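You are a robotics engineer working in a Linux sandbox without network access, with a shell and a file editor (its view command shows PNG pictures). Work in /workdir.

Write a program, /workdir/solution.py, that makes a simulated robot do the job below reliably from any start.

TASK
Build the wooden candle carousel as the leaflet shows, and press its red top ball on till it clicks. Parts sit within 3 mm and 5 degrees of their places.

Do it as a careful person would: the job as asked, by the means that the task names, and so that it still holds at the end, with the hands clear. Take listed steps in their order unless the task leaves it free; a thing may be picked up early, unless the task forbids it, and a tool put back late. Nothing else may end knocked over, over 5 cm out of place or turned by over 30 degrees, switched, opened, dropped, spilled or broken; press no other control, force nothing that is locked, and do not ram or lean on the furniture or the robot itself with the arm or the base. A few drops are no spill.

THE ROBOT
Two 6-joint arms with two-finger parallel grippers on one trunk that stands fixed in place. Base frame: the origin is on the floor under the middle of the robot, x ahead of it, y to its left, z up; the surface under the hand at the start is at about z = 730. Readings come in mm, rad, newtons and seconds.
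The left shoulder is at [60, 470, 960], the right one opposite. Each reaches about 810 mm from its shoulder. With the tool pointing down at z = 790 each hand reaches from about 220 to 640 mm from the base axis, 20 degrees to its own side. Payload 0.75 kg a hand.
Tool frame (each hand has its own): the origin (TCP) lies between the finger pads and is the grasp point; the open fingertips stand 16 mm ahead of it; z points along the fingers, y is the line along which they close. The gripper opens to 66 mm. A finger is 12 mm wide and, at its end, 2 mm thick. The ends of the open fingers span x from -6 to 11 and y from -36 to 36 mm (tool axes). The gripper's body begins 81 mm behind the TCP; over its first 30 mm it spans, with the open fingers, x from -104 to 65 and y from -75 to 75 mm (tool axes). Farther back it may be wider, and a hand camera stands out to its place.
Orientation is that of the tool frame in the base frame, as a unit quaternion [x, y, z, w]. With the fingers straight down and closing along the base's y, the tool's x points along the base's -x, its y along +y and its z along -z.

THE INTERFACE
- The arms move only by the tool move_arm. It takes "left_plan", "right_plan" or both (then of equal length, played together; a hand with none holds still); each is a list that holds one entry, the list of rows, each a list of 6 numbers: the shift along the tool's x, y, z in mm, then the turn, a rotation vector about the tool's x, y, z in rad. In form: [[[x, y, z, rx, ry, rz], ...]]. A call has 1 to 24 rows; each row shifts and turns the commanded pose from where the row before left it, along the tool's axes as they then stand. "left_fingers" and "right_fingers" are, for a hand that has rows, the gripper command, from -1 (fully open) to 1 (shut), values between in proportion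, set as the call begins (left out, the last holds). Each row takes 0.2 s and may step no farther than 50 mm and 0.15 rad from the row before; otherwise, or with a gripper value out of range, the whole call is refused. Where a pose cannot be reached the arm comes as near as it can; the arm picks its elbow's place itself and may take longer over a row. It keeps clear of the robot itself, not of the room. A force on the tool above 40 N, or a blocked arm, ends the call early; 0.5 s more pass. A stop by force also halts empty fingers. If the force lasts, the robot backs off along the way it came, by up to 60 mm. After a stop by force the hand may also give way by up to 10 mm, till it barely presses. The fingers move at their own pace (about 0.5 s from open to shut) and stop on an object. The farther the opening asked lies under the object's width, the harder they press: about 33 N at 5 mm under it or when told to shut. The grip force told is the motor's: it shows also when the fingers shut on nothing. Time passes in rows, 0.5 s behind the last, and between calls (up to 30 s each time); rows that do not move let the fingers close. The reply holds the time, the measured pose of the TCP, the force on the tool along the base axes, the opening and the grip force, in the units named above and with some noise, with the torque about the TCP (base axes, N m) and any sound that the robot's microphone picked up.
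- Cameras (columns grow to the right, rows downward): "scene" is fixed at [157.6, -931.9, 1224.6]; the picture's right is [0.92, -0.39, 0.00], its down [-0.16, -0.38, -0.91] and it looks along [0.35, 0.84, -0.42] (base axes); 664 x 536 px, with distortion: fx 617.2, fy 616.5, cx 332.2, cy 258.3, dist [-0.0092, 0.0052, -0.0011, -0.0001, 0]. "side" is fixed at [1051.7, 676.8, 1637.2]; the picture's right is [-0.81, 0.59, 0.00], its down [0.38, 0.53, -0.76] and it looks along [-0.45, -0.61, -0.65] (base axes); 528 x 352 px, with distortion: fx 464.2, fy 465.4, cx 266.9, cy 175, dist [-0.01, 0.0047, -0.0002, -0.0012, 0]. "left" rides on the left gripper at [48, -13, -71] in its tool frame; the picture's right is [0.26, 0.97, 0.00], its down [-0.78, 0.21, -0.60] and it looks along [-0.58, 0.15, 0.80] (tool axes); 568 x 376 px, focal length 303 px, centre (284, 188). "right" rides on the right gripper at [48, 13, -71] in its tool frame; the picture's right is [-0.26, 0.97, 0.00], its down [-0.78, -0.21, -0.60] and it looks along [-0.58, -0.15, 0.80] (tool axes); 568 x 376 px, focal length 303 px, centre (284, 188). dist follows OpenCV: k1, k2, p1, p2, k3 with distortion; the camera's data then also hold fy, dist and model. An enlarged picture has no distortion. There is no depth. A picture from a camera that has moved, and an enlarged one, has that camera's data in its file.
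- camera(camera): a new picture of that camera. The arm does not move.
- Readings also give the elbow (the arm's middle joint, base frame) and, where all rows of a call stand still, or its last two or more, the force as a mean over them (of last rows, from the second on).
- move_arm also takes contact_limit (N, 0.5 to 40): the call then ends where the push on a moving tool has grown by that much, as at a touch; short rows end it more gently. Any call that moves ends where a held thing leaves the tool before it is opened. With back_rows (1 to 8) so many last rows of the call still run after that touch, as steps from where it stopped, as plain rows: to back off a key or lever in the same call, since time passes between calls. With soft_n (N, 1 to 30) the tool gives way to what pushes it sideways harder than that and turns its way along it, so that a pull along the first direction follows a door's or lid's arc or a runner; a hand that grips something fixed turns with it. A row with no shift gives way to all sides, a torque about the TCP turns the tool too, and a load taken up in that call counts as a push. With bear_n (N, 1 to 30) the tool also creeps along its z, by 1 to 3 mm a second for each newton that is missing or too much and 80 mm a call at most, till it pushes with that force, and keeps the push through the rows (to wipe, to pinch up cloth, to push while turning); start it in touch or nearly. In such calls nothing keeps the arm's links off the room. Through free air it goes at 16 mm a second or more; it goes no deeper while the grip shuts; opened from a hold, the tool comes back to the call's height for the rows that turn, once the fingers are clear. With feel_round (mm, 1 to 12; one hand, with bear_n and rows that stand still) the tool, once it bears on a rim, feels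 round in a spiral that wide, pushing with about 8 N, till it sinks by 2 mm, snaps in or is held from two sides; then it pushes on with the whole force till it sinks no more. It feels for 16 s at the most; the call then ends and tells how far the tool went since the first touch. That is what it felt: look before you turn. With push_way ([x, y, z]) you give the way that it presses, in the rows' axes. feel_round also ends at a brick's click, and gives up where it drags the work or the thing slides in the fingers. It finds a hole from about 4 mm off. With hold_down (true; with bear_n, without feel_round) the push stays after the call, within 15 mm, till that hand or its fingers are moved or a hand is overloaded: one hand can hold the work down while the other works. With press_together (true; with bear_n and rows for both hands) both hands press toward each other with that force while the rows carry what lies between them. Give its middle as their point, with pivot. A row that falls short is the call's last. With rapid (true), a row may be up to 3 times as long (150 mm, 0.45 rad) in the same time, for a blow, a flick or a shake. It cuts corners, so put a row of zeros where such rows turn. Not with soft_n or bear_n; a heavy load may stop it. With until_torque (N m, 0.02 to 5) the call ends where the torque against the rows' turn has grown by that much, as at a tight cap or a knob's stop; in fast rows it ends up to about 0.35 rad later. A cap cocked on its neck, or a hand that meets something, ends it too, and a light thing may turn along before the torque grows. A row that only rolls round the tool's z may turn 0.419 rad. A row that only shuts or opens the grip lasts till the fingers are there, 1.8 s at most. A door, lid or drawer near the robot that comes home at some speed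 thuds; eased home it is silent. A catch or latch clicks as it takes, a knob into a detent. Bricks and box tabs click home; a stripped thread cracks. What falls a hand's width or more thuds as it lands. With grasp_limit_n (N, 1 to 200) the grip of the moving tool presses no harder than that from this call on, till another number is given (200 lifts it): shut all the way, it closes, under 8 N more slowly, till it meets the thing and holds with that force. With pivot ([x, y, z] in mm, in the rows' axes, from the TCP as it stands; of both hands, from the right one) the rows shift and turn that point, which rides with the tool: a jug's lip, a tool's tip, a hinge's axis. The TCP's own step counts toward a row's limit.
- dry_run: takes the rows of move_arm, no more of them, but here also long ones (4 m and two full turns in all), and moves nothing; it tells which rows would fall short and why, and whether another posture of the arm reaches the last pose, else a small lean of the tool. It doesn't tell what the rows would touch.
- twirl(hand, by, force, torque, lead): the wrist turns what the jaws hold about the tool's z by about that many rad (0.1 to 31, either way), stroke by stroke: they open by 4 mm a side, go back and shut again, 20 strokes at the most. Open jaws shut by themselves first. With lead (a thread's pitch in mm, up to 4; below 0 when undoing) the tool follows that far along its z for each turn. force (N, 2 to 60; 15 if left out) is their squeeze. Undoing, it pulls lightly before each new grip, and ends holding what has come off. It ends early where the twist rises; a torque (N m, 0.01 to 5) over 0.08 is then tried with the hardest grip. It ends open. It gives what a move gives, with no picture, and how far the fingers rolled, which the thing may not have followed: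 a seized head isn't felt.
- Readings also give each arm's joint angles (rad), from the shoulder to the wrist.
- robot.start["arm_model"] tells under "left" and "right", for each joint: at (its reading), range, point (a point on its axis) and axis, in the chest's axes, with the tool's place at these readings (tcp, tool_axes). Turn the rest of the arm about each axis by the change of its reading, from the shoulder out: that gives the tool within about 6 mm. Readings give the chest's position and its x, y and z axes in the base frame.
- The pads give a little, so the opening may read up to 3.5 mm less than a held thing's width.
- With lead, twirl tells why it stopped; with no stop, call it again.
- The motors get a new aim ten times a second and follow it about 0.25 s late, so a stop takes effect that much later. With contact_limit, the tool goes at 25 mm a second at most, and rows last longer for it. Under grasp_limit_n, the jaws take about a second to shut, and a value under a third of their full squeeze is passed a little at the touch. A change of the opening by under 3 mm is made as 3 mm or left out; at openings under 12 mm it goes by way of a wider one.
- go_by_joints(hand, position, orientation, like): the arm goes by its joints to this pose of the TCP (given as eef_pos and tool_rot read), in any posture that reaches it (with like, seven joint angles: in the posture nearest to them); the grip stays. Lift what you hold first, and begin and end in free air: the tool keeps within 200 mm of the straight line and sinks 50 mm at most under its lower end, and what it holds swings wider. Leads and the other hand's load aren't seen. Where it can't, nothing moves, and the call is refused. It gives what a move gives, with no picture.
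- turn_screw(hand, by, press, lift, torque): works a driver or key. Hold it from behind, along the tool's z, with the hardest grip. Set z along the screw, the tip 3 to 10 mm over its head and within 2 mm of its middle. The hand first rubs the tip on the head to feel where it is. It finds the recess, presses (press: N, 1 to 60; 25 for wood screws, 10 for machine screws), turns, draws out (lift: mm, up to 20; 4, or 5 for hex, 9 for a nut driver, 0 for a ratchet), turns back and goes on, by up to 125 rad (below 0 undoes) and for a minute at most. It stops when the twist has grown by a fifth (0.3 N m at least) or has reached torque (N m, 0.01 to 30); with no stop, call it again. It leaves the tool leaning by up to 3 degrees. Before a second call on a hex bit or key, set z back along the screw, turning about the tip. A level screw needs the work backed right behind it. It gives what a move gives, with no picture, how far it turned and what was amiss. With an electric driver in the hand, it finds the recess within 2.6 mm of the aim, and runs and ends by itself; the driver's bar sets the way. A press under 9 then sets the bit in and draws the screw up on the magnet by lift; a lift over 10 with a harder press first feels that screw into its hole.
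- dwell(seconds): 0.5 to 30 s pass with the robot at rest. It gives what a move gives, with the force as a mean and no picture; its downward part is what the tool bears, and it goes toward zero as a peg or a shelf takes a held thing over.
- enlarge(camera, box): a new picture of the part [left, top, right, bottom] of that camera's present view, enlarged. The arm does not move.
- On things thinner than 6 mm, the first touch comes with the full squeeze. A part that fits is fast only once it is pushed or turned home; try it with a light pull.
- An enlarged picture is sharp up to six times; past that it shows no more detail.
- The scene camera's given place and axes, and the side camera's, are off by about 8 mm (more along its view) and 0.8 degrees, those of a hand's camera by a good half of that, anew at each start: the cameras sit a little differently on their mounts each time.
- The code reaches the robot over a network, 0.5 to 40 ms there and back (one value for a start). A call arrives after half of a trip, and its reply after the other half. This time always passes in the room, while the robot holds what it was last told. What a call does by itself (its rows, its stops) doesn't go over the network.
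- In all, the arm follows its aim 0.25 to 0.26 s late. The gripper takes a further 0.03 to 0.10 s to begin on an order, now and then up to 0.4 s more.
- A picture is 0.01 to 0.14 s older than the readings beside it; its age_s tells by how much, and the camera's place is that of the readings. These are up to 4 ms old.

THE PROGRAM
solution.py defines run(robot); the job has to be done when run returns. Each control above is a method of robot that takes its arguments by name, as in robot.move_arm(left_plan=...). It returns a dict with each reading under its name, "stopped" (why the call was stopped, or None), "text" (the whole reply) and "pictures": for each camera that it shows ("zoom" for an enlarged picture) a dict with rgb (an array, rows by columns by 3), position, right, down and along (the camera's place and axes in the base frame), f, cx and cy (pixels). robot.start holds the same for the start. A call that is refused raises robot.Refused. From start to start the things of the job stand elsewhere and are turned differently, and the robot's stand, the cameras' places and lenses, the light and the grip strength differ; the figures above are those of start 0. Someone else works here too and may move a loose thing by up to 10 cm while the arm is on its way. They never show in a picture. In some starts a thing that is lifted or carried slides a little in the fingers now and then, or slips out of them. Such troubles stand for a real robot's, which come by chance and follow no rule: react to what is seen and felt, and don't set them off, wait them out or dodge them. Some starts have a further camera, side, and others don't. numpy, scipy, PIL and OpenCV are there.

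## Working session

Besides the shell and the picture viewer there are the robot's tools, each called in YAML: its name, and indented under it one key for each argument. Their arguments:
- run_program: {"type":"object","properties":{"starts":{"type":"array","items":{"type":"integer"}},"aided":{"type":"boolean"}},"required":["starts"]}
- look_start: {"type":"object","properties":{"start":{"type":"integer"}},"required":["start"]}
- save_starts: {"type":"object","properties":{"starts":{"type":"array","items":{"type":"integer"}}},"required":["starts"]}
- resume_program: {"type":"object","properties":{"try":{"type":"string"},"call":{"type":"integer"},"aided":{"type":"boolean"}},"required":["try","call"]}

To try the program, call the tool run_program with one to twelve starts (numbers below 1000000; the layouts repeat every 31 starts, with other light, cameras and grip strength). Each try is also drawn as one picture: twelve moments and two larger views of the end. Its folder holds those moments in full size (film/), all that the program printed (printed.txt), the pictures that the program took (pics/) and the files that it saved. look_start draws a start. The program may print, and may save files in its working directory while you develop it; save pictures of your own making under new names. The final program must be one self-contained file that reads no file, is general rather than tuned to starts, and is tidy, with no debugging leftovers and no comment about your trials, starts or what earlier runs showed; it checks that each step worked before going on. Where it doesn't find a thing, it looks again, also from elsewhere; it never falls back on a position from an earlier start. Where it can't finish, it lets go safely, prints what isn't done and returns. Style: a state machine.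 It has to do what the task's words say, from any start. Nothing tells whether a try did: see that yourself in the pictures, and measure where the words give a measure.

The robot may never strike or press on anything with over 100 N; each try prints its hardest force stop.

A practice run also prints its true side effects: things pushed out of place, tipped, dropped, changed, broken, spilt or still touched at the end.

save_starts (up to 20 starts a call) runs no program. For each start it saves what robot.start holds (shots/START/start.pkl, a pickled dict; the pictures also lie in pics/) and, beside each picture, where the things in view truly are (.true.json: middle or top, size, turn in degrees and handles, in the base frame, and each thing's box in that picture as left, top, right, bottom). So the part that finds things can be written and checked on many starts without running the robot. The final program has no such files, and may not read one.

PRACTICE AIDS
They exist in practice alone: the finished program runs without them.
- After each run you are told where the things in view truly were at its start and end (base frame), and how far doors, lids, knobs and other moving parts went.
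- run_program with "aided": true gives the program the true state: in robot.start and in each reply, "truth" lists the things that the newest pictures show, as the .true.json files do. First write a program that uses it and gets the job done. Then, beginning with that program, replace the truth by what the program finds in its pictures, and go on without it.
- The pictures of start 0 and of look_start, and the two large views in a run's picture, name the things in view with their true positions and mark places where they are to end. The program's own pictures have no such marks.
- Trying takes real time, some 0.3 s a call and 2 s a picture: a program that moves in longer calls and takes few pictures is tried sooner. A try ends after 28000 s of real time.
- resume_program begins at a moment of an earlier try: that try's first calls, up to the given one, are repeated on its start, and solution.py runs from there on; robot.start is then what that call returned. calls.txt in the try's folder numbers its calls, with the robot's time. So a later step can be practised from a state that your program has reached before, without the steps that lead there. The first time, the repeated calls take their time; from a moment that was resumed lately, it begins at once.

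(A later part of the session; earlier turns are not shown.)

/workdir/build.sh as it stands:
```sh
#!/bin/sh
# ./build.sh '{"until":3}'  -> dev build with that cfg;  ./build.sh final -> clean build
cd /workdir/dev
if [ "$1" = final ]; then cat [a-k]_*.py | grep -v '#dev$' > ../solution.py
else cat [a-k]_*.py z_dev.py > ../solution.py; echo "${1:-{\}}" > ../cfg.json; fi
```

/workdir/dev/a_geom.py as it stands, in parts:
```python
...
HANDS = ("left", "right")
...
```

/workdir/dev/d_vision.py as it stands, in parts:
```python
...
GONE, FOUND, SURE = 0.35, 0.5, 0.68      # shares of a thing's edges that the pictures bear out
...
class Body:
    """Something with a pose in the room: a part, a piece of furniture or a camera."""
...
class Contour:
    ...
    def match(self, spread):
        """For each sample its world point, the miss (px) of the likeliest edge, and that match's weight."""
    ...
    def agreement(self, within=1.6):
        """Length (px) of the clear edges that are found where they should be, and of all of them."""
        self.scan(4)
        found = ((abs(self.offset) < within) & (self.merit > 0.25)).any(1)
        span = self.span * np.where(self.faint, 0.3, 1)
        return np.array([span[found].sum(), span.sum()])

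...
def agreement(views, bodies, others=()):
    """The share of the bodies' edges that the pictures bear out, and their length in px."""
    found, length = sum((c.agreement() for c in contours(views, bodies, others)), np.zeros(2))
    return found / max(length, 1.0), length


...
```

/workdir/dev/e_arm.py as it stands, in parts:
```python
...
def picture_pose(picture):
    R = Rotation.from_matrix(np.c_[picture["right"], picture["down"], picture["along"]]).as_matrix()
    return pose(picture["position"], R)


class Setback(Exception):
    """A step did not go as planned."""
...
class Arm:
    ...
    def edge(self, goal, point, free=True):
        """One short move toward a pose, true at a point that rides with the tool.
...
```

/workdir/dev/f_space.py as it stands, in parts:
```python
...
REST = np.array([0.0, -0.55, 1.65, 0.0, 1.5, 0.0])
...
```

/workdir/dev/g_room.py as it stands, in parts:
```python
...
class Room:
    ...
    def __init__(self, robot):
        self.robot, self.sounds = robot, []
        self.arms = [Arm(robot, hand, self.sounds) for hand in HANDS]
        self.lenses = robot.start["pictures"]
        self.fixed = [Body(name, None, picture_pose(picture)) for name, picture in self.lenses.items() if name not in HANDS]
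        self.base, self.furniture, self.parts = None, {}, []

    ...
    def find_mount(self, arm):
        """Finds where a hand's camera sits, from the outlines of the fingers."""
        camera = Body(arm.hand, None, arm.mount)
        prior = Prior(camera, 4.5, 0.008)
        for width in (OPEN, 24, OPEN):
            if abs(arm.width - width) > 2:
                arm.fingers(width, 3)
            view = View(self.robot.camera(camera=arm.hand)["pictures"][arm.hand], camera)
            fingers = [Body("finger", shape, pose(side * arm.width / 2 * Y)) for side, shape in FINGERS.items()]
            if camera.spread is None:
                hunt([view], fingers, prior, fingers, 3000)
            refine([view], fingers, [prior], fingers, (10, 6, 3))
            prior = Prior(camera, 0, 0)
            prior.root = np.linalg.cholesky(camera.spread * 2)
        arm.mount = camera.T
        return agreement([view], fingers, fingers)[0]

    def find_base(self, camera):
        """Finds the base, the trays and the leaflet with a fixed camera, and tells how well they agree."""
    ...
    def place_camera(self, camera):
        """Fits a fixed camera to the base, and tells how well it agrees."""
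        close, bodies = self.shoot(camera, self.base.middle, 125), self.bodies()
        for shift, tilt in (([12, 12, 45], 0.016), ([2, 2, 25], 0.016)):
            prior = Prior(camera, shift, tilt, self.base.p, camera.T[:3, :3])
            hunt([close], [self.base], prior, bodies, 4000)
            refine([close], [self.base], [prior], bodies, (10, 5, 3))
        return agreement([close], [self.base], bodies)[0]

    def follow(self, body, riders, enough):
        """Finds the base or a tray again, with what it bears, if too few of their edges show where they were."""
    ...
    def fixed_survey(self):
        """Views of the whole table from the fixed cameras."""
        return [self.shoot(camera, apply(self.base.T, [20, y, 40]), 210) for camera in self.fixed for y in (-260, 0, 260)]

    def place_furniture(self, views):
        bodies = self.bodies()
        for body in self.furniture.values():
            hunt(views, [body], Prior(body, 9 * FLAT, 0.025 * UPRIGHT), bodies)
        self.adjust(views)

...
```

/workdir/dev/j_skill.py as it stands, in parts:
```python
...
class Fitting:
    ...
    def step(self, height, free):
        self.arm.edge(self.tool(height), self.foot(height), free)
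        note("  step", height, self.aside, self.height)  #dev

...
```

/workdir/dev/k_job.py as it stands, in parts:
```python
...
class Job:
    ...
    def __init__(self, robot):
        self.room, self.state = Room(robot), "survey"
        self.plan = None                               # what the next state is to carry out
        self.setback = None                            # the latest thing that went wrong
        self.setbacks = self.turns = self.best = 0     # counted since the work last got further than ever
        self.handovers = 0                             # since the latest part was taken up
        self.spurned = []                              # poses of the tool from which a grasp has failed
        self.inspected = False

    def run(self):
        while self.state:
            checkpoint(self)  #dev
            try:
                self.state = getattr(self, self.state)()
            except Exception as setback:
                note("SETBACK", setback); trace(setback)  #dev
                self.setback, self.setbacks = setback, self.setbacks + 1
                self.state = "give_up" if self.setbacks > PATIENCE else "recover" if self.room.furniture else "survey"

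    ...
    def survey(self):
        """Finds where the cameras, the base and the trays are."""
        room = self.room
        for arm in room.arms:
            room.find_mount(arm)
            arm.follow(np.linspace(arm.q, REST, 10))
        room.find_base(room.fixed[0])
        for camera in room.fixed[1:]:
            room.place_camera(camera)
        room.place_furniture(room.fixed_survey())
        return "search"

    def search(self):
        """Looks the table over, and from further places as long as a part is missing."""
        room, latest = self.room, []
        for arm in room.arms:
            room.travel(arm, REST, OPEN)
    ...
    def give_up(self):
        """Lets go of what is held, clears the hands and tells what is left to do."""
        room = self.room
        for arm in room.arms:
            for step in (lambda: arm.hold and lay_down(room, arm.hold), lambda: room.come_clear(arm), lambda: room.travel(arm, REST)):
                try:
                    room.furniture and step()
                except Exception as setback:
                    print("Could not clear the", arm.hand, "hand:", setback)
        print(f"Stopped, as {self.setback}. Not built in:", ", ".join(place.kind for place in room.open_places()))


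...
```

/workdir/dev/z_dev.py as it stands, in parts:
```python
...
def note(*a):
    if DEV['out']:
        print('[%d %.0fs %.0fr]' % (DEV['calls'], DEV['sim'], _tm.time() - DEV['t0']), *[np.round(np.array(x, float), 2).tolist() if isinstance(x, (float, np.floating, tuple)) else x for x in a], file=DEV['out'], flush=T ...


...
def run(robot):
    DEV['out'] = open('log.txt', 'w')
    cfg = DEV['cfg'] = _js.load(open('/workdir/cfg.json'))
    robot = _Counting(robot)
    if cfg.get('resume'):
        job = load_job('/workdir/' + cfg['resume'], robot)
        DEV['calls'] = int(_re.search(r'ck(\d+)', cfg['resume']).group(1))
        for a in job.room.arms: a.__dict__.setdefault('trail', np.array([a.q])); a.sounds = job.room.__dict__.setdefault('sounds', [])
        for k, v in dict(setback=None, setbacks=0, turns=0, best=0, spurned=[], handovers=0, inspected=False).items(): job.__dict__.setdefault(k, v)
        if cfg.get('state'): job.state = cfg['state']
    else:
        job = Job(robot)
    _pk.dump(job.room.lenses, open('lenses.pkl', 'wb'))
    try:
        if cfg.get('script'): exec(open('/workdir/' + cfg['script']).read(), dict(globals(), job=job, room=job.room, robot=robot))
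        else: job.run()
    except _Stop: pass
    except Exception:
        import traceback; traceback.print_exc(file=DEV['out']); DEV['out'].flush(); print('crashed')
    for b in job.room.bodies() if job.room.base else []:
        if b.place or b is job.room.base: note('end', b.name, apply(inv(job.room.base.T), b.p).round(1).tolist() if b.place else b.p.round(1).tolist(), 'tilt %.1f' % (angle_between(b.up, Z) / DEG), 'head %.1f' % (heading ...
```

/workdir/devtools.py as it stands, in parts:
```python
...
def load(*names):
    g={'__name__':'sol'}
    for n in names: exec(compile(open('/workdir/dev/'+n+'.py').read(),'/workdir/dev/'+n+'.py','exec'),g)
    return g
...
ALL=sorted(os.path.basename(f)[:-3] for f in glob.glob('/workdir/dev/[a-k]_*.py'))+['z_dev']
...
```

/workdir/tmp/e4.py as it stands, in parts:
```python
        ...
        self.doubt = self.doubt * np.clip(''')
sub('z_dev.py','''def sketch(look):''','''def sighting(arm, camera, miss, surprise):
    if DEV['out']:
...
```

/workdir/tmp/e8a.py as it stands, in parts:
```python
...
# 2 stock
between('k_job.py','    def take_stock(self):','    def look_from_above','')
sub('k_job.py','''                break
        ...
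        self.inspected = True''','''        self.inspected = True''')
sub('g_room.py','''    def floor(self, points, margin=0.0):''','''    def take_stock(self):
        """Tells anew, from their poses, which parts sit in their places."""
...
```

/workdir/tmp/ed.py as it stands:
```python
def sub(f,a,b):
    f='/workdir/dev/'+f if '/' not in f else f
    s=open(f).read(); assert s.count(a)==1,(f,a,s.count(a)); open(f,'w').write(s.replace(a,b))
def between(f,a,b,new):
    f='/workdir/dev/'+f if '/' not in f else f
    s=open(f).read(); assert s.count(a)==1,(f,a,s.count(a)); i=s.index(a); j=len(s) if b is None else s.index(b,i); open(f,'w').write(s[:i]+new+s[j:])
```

```bash
cd /workdir && cat > tmp/m8.py <<'EOF'
from devtools import *
D=np.loadtxt(f'runs/{sys.argv[1]}/moves.txt');a=int(sys.argv[2]);D=D[D[:,0]==a]
f=lambda v:' '.join('%6.1f'%x for x in v*1000)
for k in range(int(sys.argv[3]),int(sys.argv[4])):
    r=D[k];q0,goal,cmd,q,way=r[3:9],r[9:15],r[15:21],r[21:27],r[27:33]
    print('%3d'%k,int(r[1]),'want',f(goal-q0),'| err',f(q-goal),'| cmd-q',f(cmd-q))
print(q.round(2))
EOF
./py tmp/m8.py 033_start34 1 12 42
```

```text
 12 1 want    0.0    0.0    0.0    0.0    0.0   -1.1 | err   -0.2    0.1   -0.2   -0.5    0.6    0.6 | cmd-q    0.2  -24.1   -5.2    3.3   -2.3   -4.9
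 13 1 want    0.1  -22.5  -16.5  -14.7   32.3   26.4 | err   -0.1    1.7    1.0   -2.7    0.6   -0.6 | cmd-q    0.1  -46.2  -16.6    1.7    3.1    5.1
 14 1 want    0.1  -21.1  -18.6  -13.6   33.3   25.6 | err    0.3    2.3   -1.1   -1.2   -2.0    1.4 | cmd-q   -0.2  -47.2  -14.7    0.9    5.4    3.2
 15 1 want  663.0  276.7 -513.4 -285.7  -70.9  814.4 | err    3.1   -1.0    0.9   -2.8    0.2    5.9 | cmd-q    0.1   -4.8  -17.6    0.9   -8.4   -1.3
 16 1 want    0.0    1.7   23.0    0.0  -23.2    0.0 | err    1.3    4.5   -2.3   -3.4    0.7    3.3 | cmd-q   -1.3  -10.4    7.3    4.8   -8.9   -3.4
 17 1 want   -8.5    1.6    3.3   25.1   -8.7  -24.5 | err    2.5    5.2   -1.4   -6.6    2.8    6.7 | cmd-q   -5.7  -11.1    6.4   11.7  -10.9  -11.1
 18 0 want   -9.2    0.0    0.0   25.0    0.0  -26.7 | err   -0.9   -0.5    3.1    5.1   -2.4   -8.4 | cmd-q   -2.4  -29.0   -9.0    0.4   -0.3    3.8
 19 0 want    0.0    0.0   17.7    0.0  -22.4   11.6 | err   -1.0   -0.2   -6.6   -1.8    4.1    0.7 | cmd-q    1.0  -29.3   11.4    3.5  -12.3    3.5
 20 0 want    0.0    0.0  -14.4    0.0   19.3   -5.2 | err    0.2   -0.3   -6.4    0.6    2.9   -3.5 | cmd-q   -0.2  -29.3  -10.3    1.2   -0.2   -1.1
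 21 1 want    8.1    0.0    0.0  -22.7    0.0   23.1 | err   -2.4   -0.2   -0.7    3.8   -0.2   -3.7 | cmd-q    5.7  -29.4   -5.2   -5.8   -2.6    8.0
 22 1 want    0.0    0.0    0.0    0.0    0.0    8.5 | err    0.1    0.1   -5.7    2.3    5.2   -3.0 | cmd-q   -0.1  -29.5   -0.2   -0.6   -7.9    7.2
 23 1 want    8.8    0.0    0.0  -24.7    0.0   14.3 | err   -2.7    0.1   -5.0   -2.1    7.4    0.8 | cmd-q    6.2  -29.5   -0.9   -0.0  -10.2    3.5
 24 1 want    0.0    0.0   14.1   11.0  -16.2   -9.0 | err    1.0   -0.2    0.8    0.6    1.1    2.1 | cmd-q   -1.0  -29.2    4.0    4.8   -9.4   -6.6
 25 1 want    0.0    0.0    0.0    0.0    0.0  -12.7 | err   -0.1    0.1    1.0    1.7   -3.9   -0.4 | cmd-q    0.1  -29.4   -7.0   -0.0    1.1   -4.2
 26 1 want    0.0    0.0    0.0   -4.5    0.0   14.0 | err   -0.3   -0.3   -0.9   -4.6    5.0    2.7 | cmd-q    0.3  -29.0   -5.1    2.7   -7.8    1.7
 27 1 want    0.0    0.0    0.0    7.6    0.0  -16.4 | err    0.2   -0.4   -2.6    3.2    2.8   -3.0 | cmd-q   -0.2  -29.1   -3.4    2.0   -5.6   -1.6
 28 1 want   -5.2    0.0    0.0    7.6    0.0    0.0 | err   -0.3    0.2   -3.4    0.2    2.8   -0.3 | cmd-q   -3.2  -29.5   -2.6    5.0   -5.5    0.2
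 29 0 want    0.0    0.0   31.3    7.2  -35.2   -6.9 | err   -0.2    0.6   -3.5    0.2    2.6   -3.2 | cmd-q    0.2  -29.8    8.2    4.9  -11.0   -1.4
 30 0 want    0.0    0.0    0.0    0.0    0.0    4.9 | err   -0.1   -1.0    0.3    1.8    0.6   -0.6 | cmd-q    0.1  -28.3   -6.3    0.0   -3.4    5.0
 31 0 want    5.6    0.0    0.0  -16.0    0.0    7.4 | err   -0.5    0.6   -2.1    0.7    1.4    2.5 | cmd-q    4.1  -29.8   -3.8   -2.3   -4.3    1.9
 32 0 want    0.0    0.0    0.0    0.0    0.0   -0.0 | err    0.6   -0.6   -1.8   -0.9    0.8    2.4 | cmd-q   -0.6  -28.7   -4.2    2.6   -3.7   -2.5
 33 0 want    0.0    0.0    0.0    0.0    0.0   -0.8 | err    0.2    0.3   -3.1   -1.0    1.5    0.0 | cmd-q   -0.1  -29.6   -2.9    2.7   -4.3   -4.6
 34 0 want    6.7    0.0    0.0  -18.7    0.0   17.1 | err   -1.7   -0.6   -3.1    2.7    3.1   -4.8 | cmd-q    5.2  -28.7   -2.9   -4.4   -5.9    9.2
 35 0 want    0.0    0.0    0.0    0.0    0.0   12.2 | err    0.5    0.6   -3.5   -0.1    0.3    3.2 | cmd-q   -0.5  -29.9   -2.5    1.8   -3.1    1.2
 36 0 want    0.0    0.0    0.0    0.0    0.0   -0.1 | err    0.0   -0.1   -0.2   -2.0   -0.6    0.4 | cmd-q   -0.0  -29.2   -5.7    3.6   -2.2   -0.5
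 37 0 want    0.0    0.0    0.0    0.0    0.0    6.5 | err    0.3   -0.1   -0.4    0.7   -2.9   -4.1 | cmd-q   -0.3  -29.2   -5.6    1.0    0.0    8.5
 38 1 want  -12.5    0.0    0.0   32.4   14.9  -38.3 | err    0.8   -0.2    0.2   -4.8    6.0    5.1 | cmd-q   -4.4  -29.1   -6.1   10.0   -3.3   -9.7
 39 1 want   -8.1    0.0    0.0   24.4    0.0  -28.6 | err    2.0   -0.4   -1.6   -6.2   -0.3    3.2 | cmd-q   -5.5  -29.0   -4.5   11.6   -2.5   -7.9
 40 0 want    0.0    0.0   23.2    5.3  -27.4   -0.0 | err   -1.0   -0.5   -2.8    1.7    3.1   -4.7 | cmd-q    1.0  -28.9    7.4    3.9  -11.4    4.7
 41 0 want    7.4    0.0    0.0  -18.0    0.0   11.9 | err   -1.2    0.3    0.1    2.6   -0.1   -1.1 | cmd-q    4.8  -29.7   -6.2   -4.2   -2.8    5.6
[ 0.77  0.77  1.03  0.3   0.87 -0.68]
```

```bash
cd /workdir && cat > tmp/m9.py <<'EOF'
from devtools import *
g=load(*ALL);globals().update({k:v for k,v in g.items() if k[0]!='_' and k not in('load','sheet','draw')})
f=lambda v:' '.join('%5.1f'%x for x in v*1000)
for run in ['024_start0','024_start17','032_start2','032_start5','033_start31','033_start34']:
  A=np.loadtxt(f'runs/{run}/moves.txt')
  for a in (0,1):
    D=A[A[:,0]==a];q0,goal,cmd,q,way=D[:,3:9],D[:,9:15],D[:,15:21],D[:,21:27],D[:,27:33]
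    want=goal-q0;edge=(abs(want)<1e-9).any(1)&(abs(want).max(1)<0.08)
    err=q-goal;und=edge[:,None]&(abs(want)<1e-9);dr=edge[:,None]&(abs(want)>0.002)
    m=lambda M,fn:np.array([fn(err[M[:,j],j]) if M[:,j].any() else np.nan for j in range(6)])
    ms=np.array([np.mean((err*np.sign(want))[dr[:,j],j]) if dr[:,j].any() else np.nan for j in range(6)])
    print(run[4:],a,edge.sum(),'undriven mean',f(m(und,np.mean)),'sd',f(m(und,np.std)),'| driven over',f(ms),'sd',f(m(dr,np.std)))
EOF
./py tmp/m9.py
```

```text
start0 0 6 undriven mean   0.1   0.5   1.5   3.3   1.9   0.5 sd   0.7   0.4   2.5   0.0   0.0   0.0 | driven over   nan  -0.4   1.8   9.0   4.8  10.8 sd   nan   2.0   2.5  11.8   2.9  14.2
start0 1 164 undriven mean   0.1  -0.0  -0.5   0.3   0.2  -0.2 sd   0.7   1.1   1.7   2.4   2.3   2.9 | driven over  -1.0  -1.0  -1.1   0.0  -1.3  -0.2 sd   1.5   3.1   4.7   4.4   4.3   4.4
start17 0 57 undriven mean  -0.1   0.2  -0.5   0.2  -0.4  -1.4 sd   0.6   0.7   1.6   2.9   1.1   4.3 | driven over  -0.6  -0.8  -1.2  -0.5  -1.0   0.1 sd   1.0   1.9   4.0   4.2   3.8   4.9
start17 1 133 undriven mean  -0.0  -0.0  -0.1  -0.2  -0.1  -0.1 sd   0.5   0.7   1.7   2.5   2.3   3.5 | driven over  -0.7   0.2  -2.4  -1.2  -1.7  -0.7 sd   1.4   2.1   5.2   5.0   5.2   4.8
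start2 0 117 undriven mean   0.1  -0.7  -0.6  -0.9   0.2   0.5 sd   0.7   1.5   3.4   5.9   2.4   6.0 | driven over  -0.5  -2.8  -1.7   0.3  -1.8  -0.3 sd   1.4   4.0   7.7   8.2   5.1   8.1
start2 1 170 undriven mean   0.1   0.0   0.0   0.5  -0.2  -0.6 sd   0.6   0.6   1.5   2.3   1.7   3.0 | driven over   0.0  -2.0  -1.8  -0.3  -0.4  -0.1 sd   1.6   3.2   5.7   4.4   4.4   5.4
start5 0 96 undriven mean  -0.0  -0.1  -1.3  -0.2   0.7   0.6 sd   0.7   0.9   2.6   1.7   2.7   3.3 | driven over  -0.9   0.9  -2.0  -0.0  -1.1  -0.8 sd   1.5   2.7   4.3   4.0   3.7   4.7
start5 1 138 undriven mean  -0.1  -0.0  -0.8   0.1  -0.0  -0.2 sd   0.7   1.0   2.3   2.7   2.4   2.5 | driven over  -0.4  -2.5  -3.1   0.0  -1.2  -0.1 sd   1.4   4.1   7.4   3.9   5.0   4.7
start31 0 24 undriven mean   0.1   0.1  -0.4  -5.4   0.4   4.8 sd   0.3   0.4   1.2  18.3   2.0  16.2 | driven over   0.9  -1.7   0.7 -10.2  -0.7 -10.9 sd   0.0   1.8   4.3  18.0   2.8  18.3
start31 1 184 undriven mean   0.1   0.0  -0.2  -0.3  -0.0   0.3 sd   0.5   1.0   1.4   2.1   2.2   2.7 | driven over  -0.1   0.2  -1.4   0.2  -1.3  -0.1 sd   1.0   2.7   4.7   4.2   4.6   4.6
start34 0 93 undriven mean  -0.0  -0.1   0.2  -0.3  -0.6  -0.1 sd   0.6   0.7   2.6   1.9   3.2   2.2 | driven over  -0.8  -0.2  -3.4  -0.8  -3.2  -0.9 sd   1.4   3.3   6.1   3.7   5.2   4.4
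start34 1 196 undriven mean   0.1  -0.1  -1.0  -0.4   0.2   0.4 sd   0.6   0.8   2.4   2.7   2.2   3.4 | driven over  -0.4  -0.0   0.0   0.0  -0.3  -0.4 sd   1.1   2.8   5.6   3.8   3.9   4.6
```

```bash
cd /workdir && cd tmp && python3 -c "
from ed import *
sub('j_skill.py','self.step(min(self.height - 2.5, gate - 3.5), False)','self.step(min(self.height - 4, gate - 3.5), False)')" && cd .. && head -c 600 runs/033_start34/calls.txt; awk '{print $3}' runs/033_start34/calls.txt | cut -d'(' -f1 | sort | uniq -c | sort -rn | head -5; python3 - <<'EOF'
import re,collections
for run in ['033_start34','033_start31']:
    last=None;T=collections.Counter();S=collections.Counter();C=collections.Counter()
    for l in open(f'/workdir/runs/{run}/log.txt'):
        m=re.match(r'\[(\d+) (\d+)s (\d+)r\] +(\S+) *(\S*)',l)
        if not m: continue
        c,s,r=int(m[1]),int(m[2]),int(m[3])
        if c>1358: break
        k=m[4] if m[4]!='=====' else m[4]+m[5]
        if last: T[k]+=r-last[2];S[k]+=s-last[1];C[k]+=c-last[0]
        last=c,s,r
    print(run,[(k,v,S[k],C[k]) for k,v in T.most_common(10)])
EOF
```

```text
1 0.1 s camera
2 1.6 s move_arm
3 1.6 s camera
4 3.0 s move_arm
5 3.0 s camera
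6 5.2 s move_arm
7 5.2 s camera
8 6.7 s move_arm
9 6.7 s camera
10 8.1 s move_arm
11 8.1 s camera
12 11.0 s move_arm
13 11.0 s enlarge
14 13.1 s enlarge
15 13.6 s enlarge
16 14.0 s enlarge
17 14.0 s enlarge
18 14.1 s enlarge
19 14.1 s enlarge
20 14.2 s enlarge
21 14.2 s enlarge
22 16.3 s move_arm
23 17.0 s move_arm
24 17.1 s enlarge
25 17.1 s enlarge
26 17.1 s enlarge
27 17.2 s enlarge
28 17.2 s enlarge
29 17.3 s enlarge
30 17.4 s enlarge
31 17.4 s enlarge
32 17.4 s enlarge
33 17.5 s enlarge
34 17.5 s enlarge
35 17.   1676 s
033_start34 [('look', 1339, 575, 773), ('step', 553, 453, 287), ('locate', 326, 229, 115), ('plan', 245, 0, 0), ('carry', 104, 0, 0), ('at', 71, 92, 52), ('review', 67, 52, 34), ('raised?', 50, 22, 30), ('=====carry', 46, 48, 16), ('seen', 46, 0, 0)]
033_start31 [('look', 1529, 782, 782), ('step', 403, 309, 182), ('locate', 331, 206, 133), ('plan', 247, 0, 0), ('review', 134, 111, 67), ('at', 114, 135, 69), ('carry', 111, 0, 0), ('raised?', 71, 24, 38), ('=====carry', 63, 61, 19), ('width', 46, 43, 26)]
```

```bash
cd /workdir && cat > tmp/e8d.py <<'EOF'
from ed import *
sub('k_job.py','''        for arm in room.arms:
            room.find_mount(arm)
            arm.follow(np.linspace(arm.q, REST, 10))
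        room.find_base(room.fixed[0])
        for camera in room.fixed[1:]:
            room.place_camera(camera)
        room.place_furniture(room.fixed_survey())
        return "search"
''','''        for arm in room.arms:
            if room.find_mount(arm) < GONE:
                raise Setback(f"the {arm.hand} camera does not show the fingers")
            arm.follow(np.linspace(arm.q, REST, 10))
        cameras = [Body(name, None, picture_pose(picture)) for name, picture in room.lenses.items() if name not in HANDS]
        leading = cameras.pop(self.setbacks % len(cameras))
        if room.find_base(leading) < GONE:
            raise Setback("the base is not to be found")
        room.fixed = [leading] + [camera for camera in cameras if room.place_camera(camera) > GONE]
        room.place_furniture(room.fixed_survey())
        self.surveyed = True
        return "search"
''')
sub('k_job.py','"recover" if self.room.furniture else "survey"','"recover" if self.surveyed else "survey"')
sub('k_job.py','''        self.inspected = False

    def run''','''        self.surveyed = self.inspected = False

    def run''')
sub('k_job.py','''        for arm in room.arms:
            for step in (lambda''','''        for arm in room.arms if self.surveyed else ():
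            for step in (lambda''')
sub('k_job.py','room.furniture and step()','step()')
sub('g_room.py','''        self.fixed = [Body(name, None, picture_pose(picture)) for name, picture in self.lenses.items() if name not in HANDS]
        self.base, self.furniture, self.parts = None, {}, []''','''        self.fixed, self.base, self.furniture, self.parts = [], None, {}, []''')
sub('g_room.py','''        arm.mount = camera.T
''','''        arm.mount = camera.T
        note("mount", agreement([view], fingers, fingers)[0])  #dev
''')
sub('g_room.py','''        return agreement([close], [self.base], bodies)[0]
''','''        note("camera", camera.name, agreement([close], [self.base], bodies)[0])  #dev
        return agreement([close], [self.base], bodies)[0]
''')
sub('z_dev.py','inspected=False).items()','inspected=False, surveyed=True).items()')
EOF
cd tmp && python3 e8d.py && cd .. && python3 -c "
import pickle
print(list(pickle.load(open('/workdir/shots/0/start.pkl','rb'))['pictures']))
import glob
for s in range(20): print(s,list(pickle.load(open(f'/workdir/shots/{s}/start.pkl','rb'))['pictures']),end='; ')"; grep -n "room.fixed\|self.fixed" dev/[a-k]*.py | cut -c1-150
```

```text
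['scene', 'right', 'left', 'side']
0 ['scene', 'right', 'left', 'side']; 1 ['scene', 'right', 'left', 'side']; 2 ['scene', 'right', 'left', 'side']; 3 ['scene', 'right', 'left', 'side']; 4 ['scene', 'right', 'left', 'side']; 5 ['scene', 'right', 'left', 'side']; 6 ['scene', 'right', 'left', 'side']; 7 ['scene', 'right', 'left', 'side']; 8 ['scene', 'right', 'left', 'side']; 9 ['scene', 'right', 'left', 'side']; 10 ['scene', 'right', 'left', 'side']; 11 ['scene', 'right', 'left', 'side']; 12 ['scene', 'right', 'left', 'side']; 13 ['scene', 'right', 'left', 'side']; 14 ['scene', 'right', 'left', 'side']; 15 ['scene', 'right', 'left', 'side']; 16 ['scene', 'right', 'left', 'side']; 17 ['scene', 'right', 'left', 'side']; 18 ['scene', 'right', 'left', 'side']; 19 ['scene', 'right', 'left', 'side']; dev/g_room.py:21:        self.fixed, self.base, self.furniture, self.parts = [], None, {}, []
dev/g_room.py:175:        for fixed in self.fixed:
dev/g_room.py:239:        views, bodies = [self.shoot(camera, body.middle, 260) for camera in self.fixed], self.bodies()
dev/g_room.py:258:        return [self.shoot(camera, apply(self.base.T, [20, y, 40]), 210) for camera in self.fixed for y in (-260, 0, 260)]
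dev/j_skill.py:16:        self.views, self.cameras = room.fixed_views((2 * part.middle + spot) / 3, radius, apply(part.T, part.shape.skin[::5]), [part
dev/k_job.py:57:        room.fixed = [leading] + [camera for camera in cameras if room.place_camera(camera) > GONE]
dev/k_job.py:58:        room.place_furniture(room.fixed_survey())
dev/k_job.py:70:        fixed = room.fixed_survey()
dev/k_job.py:186:        Search(room, views + [room.shoot(camera, apply(room.base.T, 100 * Z), 130) for camera in room.fixed]).review()
```

```bash
cd /workdir && ./build.sh '{"states":170}' && python3 -m pyflakes solution.py 2>/dev/null | head
```

```text
(no output)
```

run_program:
  starts: [36,50]

```text
start 36: the program ran to its end; ended at 1696 s after 1357 calls; force stops 0; side effects: none; picture: runs/034_start36/film.png
truly, at the start (base frame, mm): carousel base middle [485.0, 0.0, 744.0], turned -90.0 degrees; carousel turntable middle [670.0, -247.0, 820.0], turned -100.0 degrees; little fir tree middle [510.0, 207.0, 767.0], turned -90.0 degrees; turned post middle [420.0, -172.0, 811.0], turned -90.0 degrees; small red candle middle [355.0, -172.0, 773.0], turned -90.0 degrees; little fir tree middle [305.0, 175.0, 759.0], turned 85.0 degrees; turned post middle [420.0, -252.0, 811.0], turned -90.0 degrees; small red candle middle [355.0, -252.0, 773.0], turned -90.0 degrees; little fir tree middle [600.0, 164.0, 767.0], turned -106.0 degrees; turned post middle [420.0, -332.0, 811.0], turned -90.0 degrees; small red candle middle [355.0, -332.0, 773.0], turned -90.0 degrees; three-armed top frame middle [542.0, -200.0, 751.0], turned -90.0 degrees; vane hub middle [370.0, 180.0, 747.0], turned -90.0 degrees; wooden vane middle [350.0, 310.0, 756.0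], turned -90.0 degrees; wooden vane middle [396.0, 310.0, 756.0], turned -90.0 degrees; wooden vane middle [442.0, 310.0, 756.0], turned -90.0 degrees
truly, at the end (base frame, mm): carousel base middle [486.0, 1.0, 744.0], turned -90.0 degrees; carousel turntable middle [486.0, 1.0, 838.0], turned -89.0 degrees; little fir tree middle [460.0, 1.0, 795.0], turned -118.0 degrees; turned post middle [457.0, 52.0, 820.0], turned 149.0 degrees; small red candle middle [524.0, -63.0, 781.0], turned -145.0 degrees; little fir tree middle [499.0, -21.0, 795.0], turned 89.0 degrees; turned post middle [457.0, -49.0, 821.0], turned -120.0 degrees; small red candle middle [523.0, 67.0, 781.0], turned 140.0 degrees; little fir tree middle [499.0, 24.0, 795.0], turned 133.0 degrees; turned post middle [544.0, 2.0, 820.0], turned -120.0 degrees; small red candle middle [411.0, 1.0, 781.0], turned 57.0 degrees; three-armed top frame middle [501.0, 1.0, 888.0], turned -90.0 degrees; vane hub middle [486.0, 1.0, 911.0], turned -89.0 degrees; wooden vane middle [431.0, -33.0, 920.0], turned -149.0 degrees; wooden vane middle [487.0, -64.0, 920.0], turned -89.0 degrees; wooden vane middle [543.0, -30.0, 920.0], turned -29.0 degrees
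The carousel is built, and its top ball has clicked on.

start 50: the program ran to its end; ended at 2286 s after 1754 calls; force stops 0; side effects: none; picture: runs/034_start50/film.png
truly, at the start (base frame, mm): carousel base middle [535.0, -100.0, 744.0], turned -90.0 degrees; carousel turntable middle [605.0, -427.0, 829.0], turned -90.0 degrees; little fir tree middle [379.0, 210.0, 767.0], turned -72.0 degrees; turned post middle [470.0, -272.0, 811.0], turned -90.0 degrees; small red candle middle [405.0, -272.0, 773.0], turned -90.0 degrees; little fir tree middle [560.0, 52.0, 767.0], turned -90.0 degrees; turned post middle [470.0, -352.0, 811.0], turned -90.0 degrees; small red candle middle [405.0, -352.0, 773.0], turned -90.0 degrees; little fir tree middle [620.0, 80.0, 767.0], turned -90.0 degrees; turned post middle [470.0, -432.0, 811.0], turned -90.0 degrees; small red candle middle [405.0, -432.0, 773.0], turned -90.0 degrees; three-armed top frame middle [592.0, -300.0, 751.0], turned -90.0 degrees; vane hub middle [385.0, 71.0, 747.0], turned -155.0 degrees; wooden vane middle [384.0, 305.0, 738.0], turned -169.0 degrees; wooden vane middle [541.0, 306.0, 738.0], turned -14.0 degrees; wooden vane middle [492.0, 211.0, 756.0], turned -90.0 degrees
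truly, at the end (base frame, mm): carousel base middle [536.0, -100.0, 744.0], turned -90.0 degrees; carousel turntable middle [536.0, -100.0, 838.0], turned 152.0 degrees; little fir tree middle [550.0, -122.0, 795.0], turned -34.0 degrees; turned post middle [507.0, -50.0, 820.0], turned 135.0 degrees; small red candle middle [460.0, -100.0, 781.0], turned -40.0 degrees; little fir tree middle [548.0, -77.0, 795.0], turned 93.0 degrees; turned post middle [507.0, -150.0, 820.0], turned -121.0 degrees; small red candle middle [574.0, -165.0, 781.0], turned -170.0 degrees; little fir tree middle [510.0, -101.0, 795.0], turned -73.0 degrees; turned post middle [594.0, -100.0, 821.0], turned -90.0 degrees; small red candle middle [574.0, -35.0, 781.0], turned -111.0 degrees; three-armed top frame middle [550.0, -100.0, 888.0], turned -90.0 degrees; vane hub middle [536.0, -100.0, 911.0], turned 94.0 degrees; wooden vane middle [589.0, -64.0, 920.0], turned 34.0 degrees; wooden vane middle [477.0, -72.0, 920.0], turned 154.0 degrees; wooden vane middle [594.0, -128.0, 920.0], turned -26.0 degrees
The carousel is built, and its top ball has clicked on.
```

```bash
cd /workdir && ./sm 034_start36 034_start50 | grep -v '^    ' | cut -c1-260; grep -h "mount\|camera " runs/034_start*/log.txt | head -10
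```

```text
034_start36
 0-133 223r turntable r-30(0.25) seen5 st14 push low0.89 [0.3 -0.1 0.3 0.0 -0.1 0.9] True
 133-187 93r tree l30(1.14) seen4 st13 push low0.68 [0.1 -0.3 0.1 0.0 -0.1 2.2] True
 187-234 74r tree l-45(1.3) seen4 st7 push low0.87 [-0.1 -0.1 0.1 -0.0 0.1 0.8] True
 234-275 72r tree r45(2.1) seen3 st8 push low0.83 [-0.0 -0.4 0.1 0.1 0.0 -3.1] True
 275-345 144r post r60(0.73) seen5 st8 push low0.79 [-0.0 0.2 0.1 0.0 -0.2 0.2] True 291:EV turned -7.14 [(-0.05809526316061645)]
 345-419 136r post r-15(0.31) seen5 st14 push3 low0.8 [0.2 -0.1 0.1 0.1 0.0 0.2] True
 419-496 155r post r45(0.53) seen7 st10 push low0.82 [-0.1 -0.3 0.1 0.0 0.1 0.1] True
 496-574 130r frame r-30(2.62) seen7 st20 push low0.74 [0.3 0.2 0.1 -0.0 -0.0 0.2] True
 574-657 349r candle l-45(0.89) seen6 st14 push3 low0.82 [0.3 0.3 -0.1 -0.1 -0.1 0.3] True HO
 657-724 269r candle r30(9.99) seen4 st8 push low0.84 [1.1 0.5 0.5 0.0 0.1 -0.2] True HO
 724-806 167r candle r30(0.53) seen8 st19 push low0.87 [0.1 -0.3 0.2 -0.2 -0.0 0.5] True
 806-866 97r hub l-30(2.09) seen5 st14 push low0.81 [-0.1 -0.2 -0.1 0.0 -0.0 0.8] True
 866-926 153r vane l-15(1.39) seen4 st9 push low0.7 [0.1 -0.3 0.9 -0.4 3.7 0.1] True
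 926-989 131r vane l-38(1.61) seen5 st11 push low0.78 [0.2 0.3 0.9 0.9 3.5 0.0] True
 989-1041 119r vane l-45(1.78) seen4 st8 push low0.82 [0.1 0.4 1.0 0.3 3.6 0.0] True
 1041-1108 178r vane l-15(3.91)@60.0 vane l-15(1.72) seen4 st6 push low0.75 [0.2 -0.2 1.1 0.8 3.5 0.1] True 1057:EV turned 60.0 [(-0.25404290960725334), (4.058017469806009)]
 1108-1174 116r vane l-38(2.9) seen5 st17 push low0.77 [0.1 0.2 0.9 1.0 3.9 -0.1] True
 1174-1259 222r vane l-20(9.13)@-120.0 vane l-20(8.28)@-60.0 vane l-20(6.07) seen4 st9 push low0.8 [0.1 0.1 1.0 0.2 3.8 -0.2] True 1190:EV turned -60.0 [(-0.3894360803280484), (3.2001084781256153)] 1207:EV turned -60.0 [(0.15554007472477954), (3.49391347343511
 1259-1315 113r ball l-45(1.83) seen3 st4 push low0.69 [-0.0 0.9 0.2 0.6 0.3 -0.2] True 1275:EV turned -4.64 [(0.3283417043047611), (0.3916633411098516)]
 1315-1357 126r seen0 st0 1334:said right ['heard: snap']
 total 1696s 3067r
034_start50
 0-128 212r turntable r-30(0.28) seen5 st13 push3 low0.86 [0.1 0.2 0.3 0.1 0.1 -0.2] True
 128-173 82r tree l-60(2.44) seen3 st5 push low0.81 [0.3 0.3 0.1 -0.0 -0.0 -1.1] True
 173-282 208r tree r45(3.97) tree r-45(4.44) seen4 st4 push low0.85 [-0.1 -0.1 0.0 0.1 -0.1 0.4] True 184:SETBACK the right hand missed the tree
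 282-352 114r tree l-45(5.05)@60.0 tree l-45(1.98) seen4 st9 push low0.81 [0.3 0.0 0.1 -0.0 -0.0 0.4] True 299:EV turned 60.0 [(-58.611214930223056)]
 352-420 131r post r60(0.77) seen4 st7 push low0.83 [0.3 -0.1 0.2 0.1 -0.3 0.3] True 369:EV turned 58.63 [(-0.36976839107454185)]
 420-479 103r post r-15(0.32) seen5 st10 push low0.86 [0.1 0.2 0.2 0.5 -0.2 -0.0] True
 479-552 139r post r30(0.44) seen6 st11 push3 low0.8 [-0.1 -0.0 0.1 0.4 0.3 -1.0] True
 552-637 138r frame r-30(2.53) seen8 st16 push low0.85 [-0.0 0.1 0.1 -0.0 -0.2 -0.0] True
 637-722 319r candle r45(11.78) seen5 st10 push low0.86 [0.1 -0.2 -0.2 0.1 -0.2 0.6] True HO
 722-782 175r candle r30(0.59) seen5 st12 push low0.83 [0.1 0.3 -0.2 0.0 0.1 -0.2] True
 782-843 134r candle r38(0.55) seen5 st9 push low0.84 [-0.6 0.1 -0.7 -0.2 -0.1 0.0] True
 843-930 155r hub r-30(2.07) seen7 st22 push3 low0.86 [-0.1 0.1 -0.1 0.0 0.0 -1.4] True
 930-1003 180r vane l-38(8.48)@30.0 vane l-38(5.7) seen4 st8 push low0.81 [0.0 0.2 0.9 0.2 3.5 0.6] True 946:EV turned 30.0 [(0.3361062425770138), (29.60252224912858)]
 1003-1076 158r vane l30(12.69) seen4 st9 push low0.69 [-0.1 0.3 0.8 0.9 4.2 0.3] True HO
 1076-1171 177r vane l-165(12.73) seen6 st18 push low0.71 [0.0 0.5 0.8 0.7 3.9 0.3] True HO
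 1171-1257 202r vane l30(14.67)@-60.0 vane l30(12.56) seen4 st10 push low0.77 [0.1 0.4 0.9 0.7 3.9 0.4] True 1186:EV turned -60.0 [(0.40626399250448686), (28.502968165026076)] HO
 1257-1346 200r vane l30(16.99)@-60.0 vane l30(14.9) seen4 st9 push low0.74 [0.2 0.3 1.1 0.7 3.6 0.5] True 1275:EV turned -60.0 [(-0.2529383241965072), (-28.743362228470588)] HO
 1346-1436 253r vane l30(17.43)@-60.0 vane l30(15.52) seen5 st9 push low0.71 [0.2 0.3 1.1 0.5 3.3 0.6] True 1361:EV turned -60.0 [(-0.35442221031388094), (-28.21322715993935)] HO
 1436-1593 331r ball r-45(2.65) ball r45(3.25) ball l-60(3.28) seen4 st8 push low0.6 [-0.3 0.3 0.0 -0.7 -0.7 0.5] True 1451:EV turned 26.88 [(-0.5568249545482767), (0.8581259829452661)] 1452:SETBACK no free way for the right arm 1496:SETBACK no free way for th
 1593-1754 404r seen0 st0 1610:SETBACK the ball does not click 1671:SETBACK the ball does not click 1732:said right ['heard: snap']
 total 2286s 3815r
[5 3s 4r] mount 0.94
[11 8s 9r] mount 0.95
[14 12s 16r] camera scene 0.93
[15 12s 18r] camera side 0.63
[5 3s 4r] mount 0.96
[11 10s 10r] mount 0.96
[14 12s 16r] camera scene 0.88
[15 12s 18r] camera side 0.82
```

View /workdir/runs/034_start50/film.png

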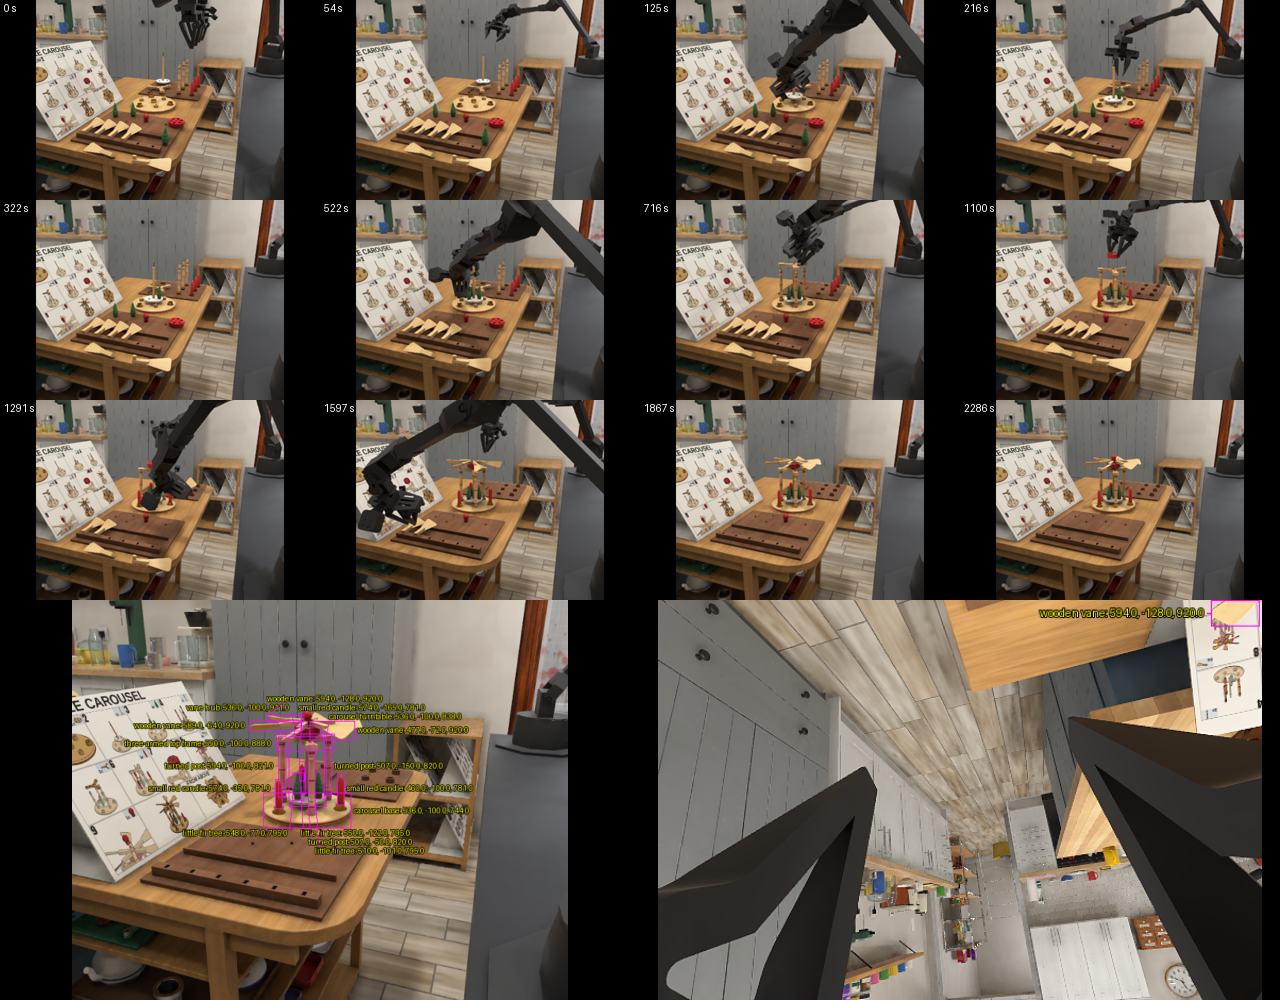

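```bash
cd /workdir && V='review' ./lg 034_start50 173 14; echo ...; V='review\|locate' ./lg 034_start50 1436 150 | cut -c1-150
```

```text
173 look tree 0.91 sc0.91/540 si0.95/188 le0.89/428 le0.94/750 ri0.83/236 ri0.92/605 low 0.82/1241 frame sd [0.23 0.24 0.08]
173 built [0.3 0.3 0.1 -0.0 -0.0 -1.1] True
173 ===== choose
173 plan tree 3.97 right 45 0.0
173 ===== fetch
179 look tree 0.91 sc0.93/628 si0.92/362 ri0.91/260 ri0.88/478 low 0.80/304 vane sd [0.24 0.27 0.12]
181 at grasp [0.2 -0.2 0.5 -0.1 -0.0 -0.1]
182 width 18.9 of 16.4
184 SETBACK the right hand missed the tree
184 ===== recover
185 ===== search
190 follow base 0.66 [0.0 0.0 0.0 0.0 0.0 0.0]
192 follow stand tray 0.91 [0.0 0.0 0.0 -0.0 0.0 -0.0]
194 follow rack tray 0.9 [-0.0 0.0 -0.0 -0.0 0.0 -0.0]
...
1436 look vane 0.88 sc0.96/213 si0.88/445 le0.84/337 le0.86/618 ri0.91/355 ri0.88/677 low 0.73/465 hub sd [0.25 0.29 0.1]
1436 built [0.2 0.3 1.1 0.5 3.3 0.6] True
1436 ===== choose
1436 ===== turn
1442 look vane 0.85 sc0.89/836 si0.83/467 ri0.89/439 ri0.79/791 low 0.61/486 post sd [0.28 0.27 0.11]
1444 at grasp [0.8 -0.5 -0.0 0.2 -0.2 -0.0]
1451 look hub 0.66 sc1.00/249 ri0.43/112 ri0.44/276 low 0.67/644 post sd [0.28 0.33 0.07]
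1451 EV turned 26.88 [np.float64(-0.5568249545482767) np.float64(0.8581259829452661)]
1451 ===== choose
1451 plan ball 2.65 right -45 0.0
1451 ===== fetch
1452 SETBACK no free way for the right arm
1452 ===== recover
1453 ===== search
1457 follow base 0.82 [-0.0 -0.0 0.0 -0.0 -0.0 0.0]
1459 follow stand tray 0.93 [0.0 0.0 0.0 0.0 0.0 0.0]
1461 follow rack tray 0.98 [-0.0 0.0 0.0 0.0 0.0 0.0]
1495 missing []
1495 ===== choose
1495 plan ball 3.25 right 45 0.0
1495 ===== fetch
1496 SETBACK no free way for the right arm
1496 ===== recover
1497 ===== search
1501 follow base 0.83 [-0.0 0.0 0.0 0.0 -0.0 0.0]
1503 follow stand tray 0.94 [-0.0 0.0 0.0 0.0 0.0 0.0]
1505 follow rack tray 0.99 [0.0 0.0 0.0 -0.0 -0.0 -0.0]
1541 missing []
1541 ===== choose
1541 plan ball 3.28 left -60 0.0
1541 ===== fetch
1546 look ball 0.79 sc0.75/436 si0.91/280 le0.77/192 le0.75/347 low 0.87/3058 rack tray sd [0.33 0.31 0.18]
1548 at grasp [-0.5 -0.2 -0.2 0.2 0.0 -0.1]
1549 width 20.8 of 21.8
1553 look ball 0.78 si0.98/232 le0.77/273 le0.65/358 low 0.80/487 base sd [0.47 0.35 0.16]
1554 ===== carry
1554 carry 1.62 1.62 None
1554 ===== fit
1562 look ball 0.80 si0.96/224 le0.84/274 le0.82/354 ri0.78/184 ri0.66/386 low 0.74/342 hub sd [0.31 0.3 0.18]
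1562   seen [0.2 0.4 0.0 -0.6 0.2 0.1] 0.49 24.75 host tilt 0.42
1563   step 16.75 0.94 17.7
1564   step 10.3 0.26 10.79
1569 look ball 0.60 si0.44/220 le0.82/274 le0.74/362 ri0.72/160 ri0.30/317 low 0.61/290 hub sd [0.36 0.35 0.23]
1569   seen [-1.3 1.0 0.0 1.1 -0.1 -0.5] 1.64 8.6 host tilt 0.2
1570   step 9.3 1.98 5.97
1571   step 9.3 1.13 7.93
1572   step 9.3 0.88 8.93
1573   step 9.3 0.61 8.57
1574   step 3.8 1.25 2.47
1579 look ball 0.72 si0.54/184 le0.75/205 le0.76/264 ri0.87/152 ri0.71/327 low 0.67/304 post sd [0.32 0.3 0.21]
1579   seen [0.6 0.5 -0.0 -0.8 0.1 0.5] 0.81 2.95 host tilt 0.16
1580   step 0.5 1.21 0.42
1585 look ball 0.75 si0.80/164 le0.67/190 le0.67/257 ri0.84/152 ri0.78/325 low 0.68/328 hub sd [0.32 0.3 0.21]
1585   seen [-0.2 0.4 -0.0 -0.1 0.2 0.5] 0.48 0.9 host tilt 0.21
1593 look ball 0.81 sc0.80/145 si0.79/268 le0.85/164 le0.83/304 ri0.73/204 ri0.85/440 low 0.63/1879 vane sd [0.25 0.26 0.14]
1593 built [-0.3 0.3 0.0 -0.7 -0.7 0.5] True
1593 ===== choose
1593 ===== press
1593 press plan 3.14
1599 look ball 0.76 sc0.81/269 si0.77/264 ri0.75/80 ri0.64/162 low 0.58/1607 vane sd [0.3 0.33 0.15]
1603 press 3 [-0.5 0.6 0.2 -0.2 0.3 -0.1]
1605 press 7 [-2.0 0.3 0.4 -1.6 -0.3 0.5]
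1607 press 11 [-4.0 -1.8 0.9 -4.0 -1.9 1.7]
1609 press 15 [-7.0 -4.7 1.5 -7.5 -4.0 3.1]
1610 SETBACK the ball does not click
1610 ===== recover
1611 ===== search
1615 follow base 0.83 [0.0 0.0 0.0 0.0 0.0 -0.0]
1617 follow stand tray 0.92 [-0.0 0.0 0.0 0.0 0.0 0.0]
1619 follow rack tray 0.96 [0.0 -0.0 0.0 0.0 -0.0 0.0]
1654 missing []
1654 ===== choose
1654 ===== press
1654 press plan 3.15
1660 look ball 0.80 sc0.84/266 si0.71/264 ri0.73/88 ri0.88/193 low 0.85/452 hub sd [0.3 0.33 0.16]
1664 press 3 [-0.9 -1.1 0.6 -0.4 0.2 0.4]
1666 press 7 [-2.0 -1.9 1.0 -2.0 -1.0 1.1]
1668 press 11 [-4.3 -2.8 1.4 -4.5 -2.4 2.3]
1670 press 15 [-6.5 -5.5 1.8 -8.0 -4.3 3.6]
1671 SETBACK the ball does not click
1671 ===== recover
1672 ===== search
1676 follow base 0.81 [0.0 0.0 0.0 0.0 0.0 -0.0]
1678 follow stand tray 0.92 [0.0 0.0 0.0 0.0 -0.0 -0.0]
1680 follow rack tray 0.99 [-0.0 0.0 -0.0 -0.0 -0.0 -0.0]
1716 missing []
1716 ===== choose
1716 ===== press
1716 press plan 3.22
1722 look ball 0.77 sc0.85/265 si0.72/268 ri0.69/64 ri0.74/127 low 0.75/1622 vane sd [0.3 0.35 0.16]
1726 press 3 [-1.1 -0.5 0.2 -0.6 0.2 0.1]
1728 press 7 [-1.5 -2.0 0.4 -2.0 -0.7 0.7]
1730 press 11 [-3.5 -4.2 0.6 -4.3 -2.2 2.2]
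1732 said right ['heard: snap']
1732 press 15 [-5.8 -8.8 -1.5 -8.1 -4.6 4.4]
1733 ===== choose
1733 ===== inspect
1752 ===== choose
1752 ===== finish
1754 end base [528.0 -116.1 730.0] tilt 0.0 head -0.0
1754 end turntable [-0.1 -0.1 18.2] tilt 0.1 head -59.5
1754 end post [-29.1 50.4 18.7] tilt 0.2 head -136.2
1754 end post [-29.6 -50.2 18.7] tilt 0.1 head -30.0
1754 end post [57.9 -0.6 18.6] tilt 0.2 head 0.1
1754 end frame [-0.3 0.1 153.2] tilt 0.1 head -0.4
1754 end vane [15.6 -7.7 191.3] tilt 3.9 head -26.2
1754 end vane [-2.2 18.1 191.2] tilt 3.9 head 93.9
1754 end vane [-15.2 -10.0 191.3] tilt 3.9 head -146.0
1754 end vane [0.6 -17.8 191.3] tilt 3.9 head -86.0
1754 end tree [12.3 22.8 36.0] tilt 0.2 head -179.1
1754 end tree [-25.9 -0.7 35.9] tilt 0.3 head 15.9
1754 end candle [-75.7 0.3 15.4] tilt 0.2 head 49.9
1754 end candle [37.2 -65.2 15.6] tilt 0.1 head -80.2
1754 end candle [38.0 64.8 15.8] tilt 0.1 head -19.3
1754 end ball [-0.4 -0.0 190.3] tilt 1.0 head -57.6
1754 end vane [-16.8 8.0 191.1] tilt 3.7 head 153.9
1754 end vane [14.0 10.5 191.1] tilt 3.9 head 33.9
1754 end tree [13.3 -22.0 36.1] tilt 1.1 head 30.3
1754 end hub [-0.5 0.3 172.2] tilt 0.3 head -90.4
```

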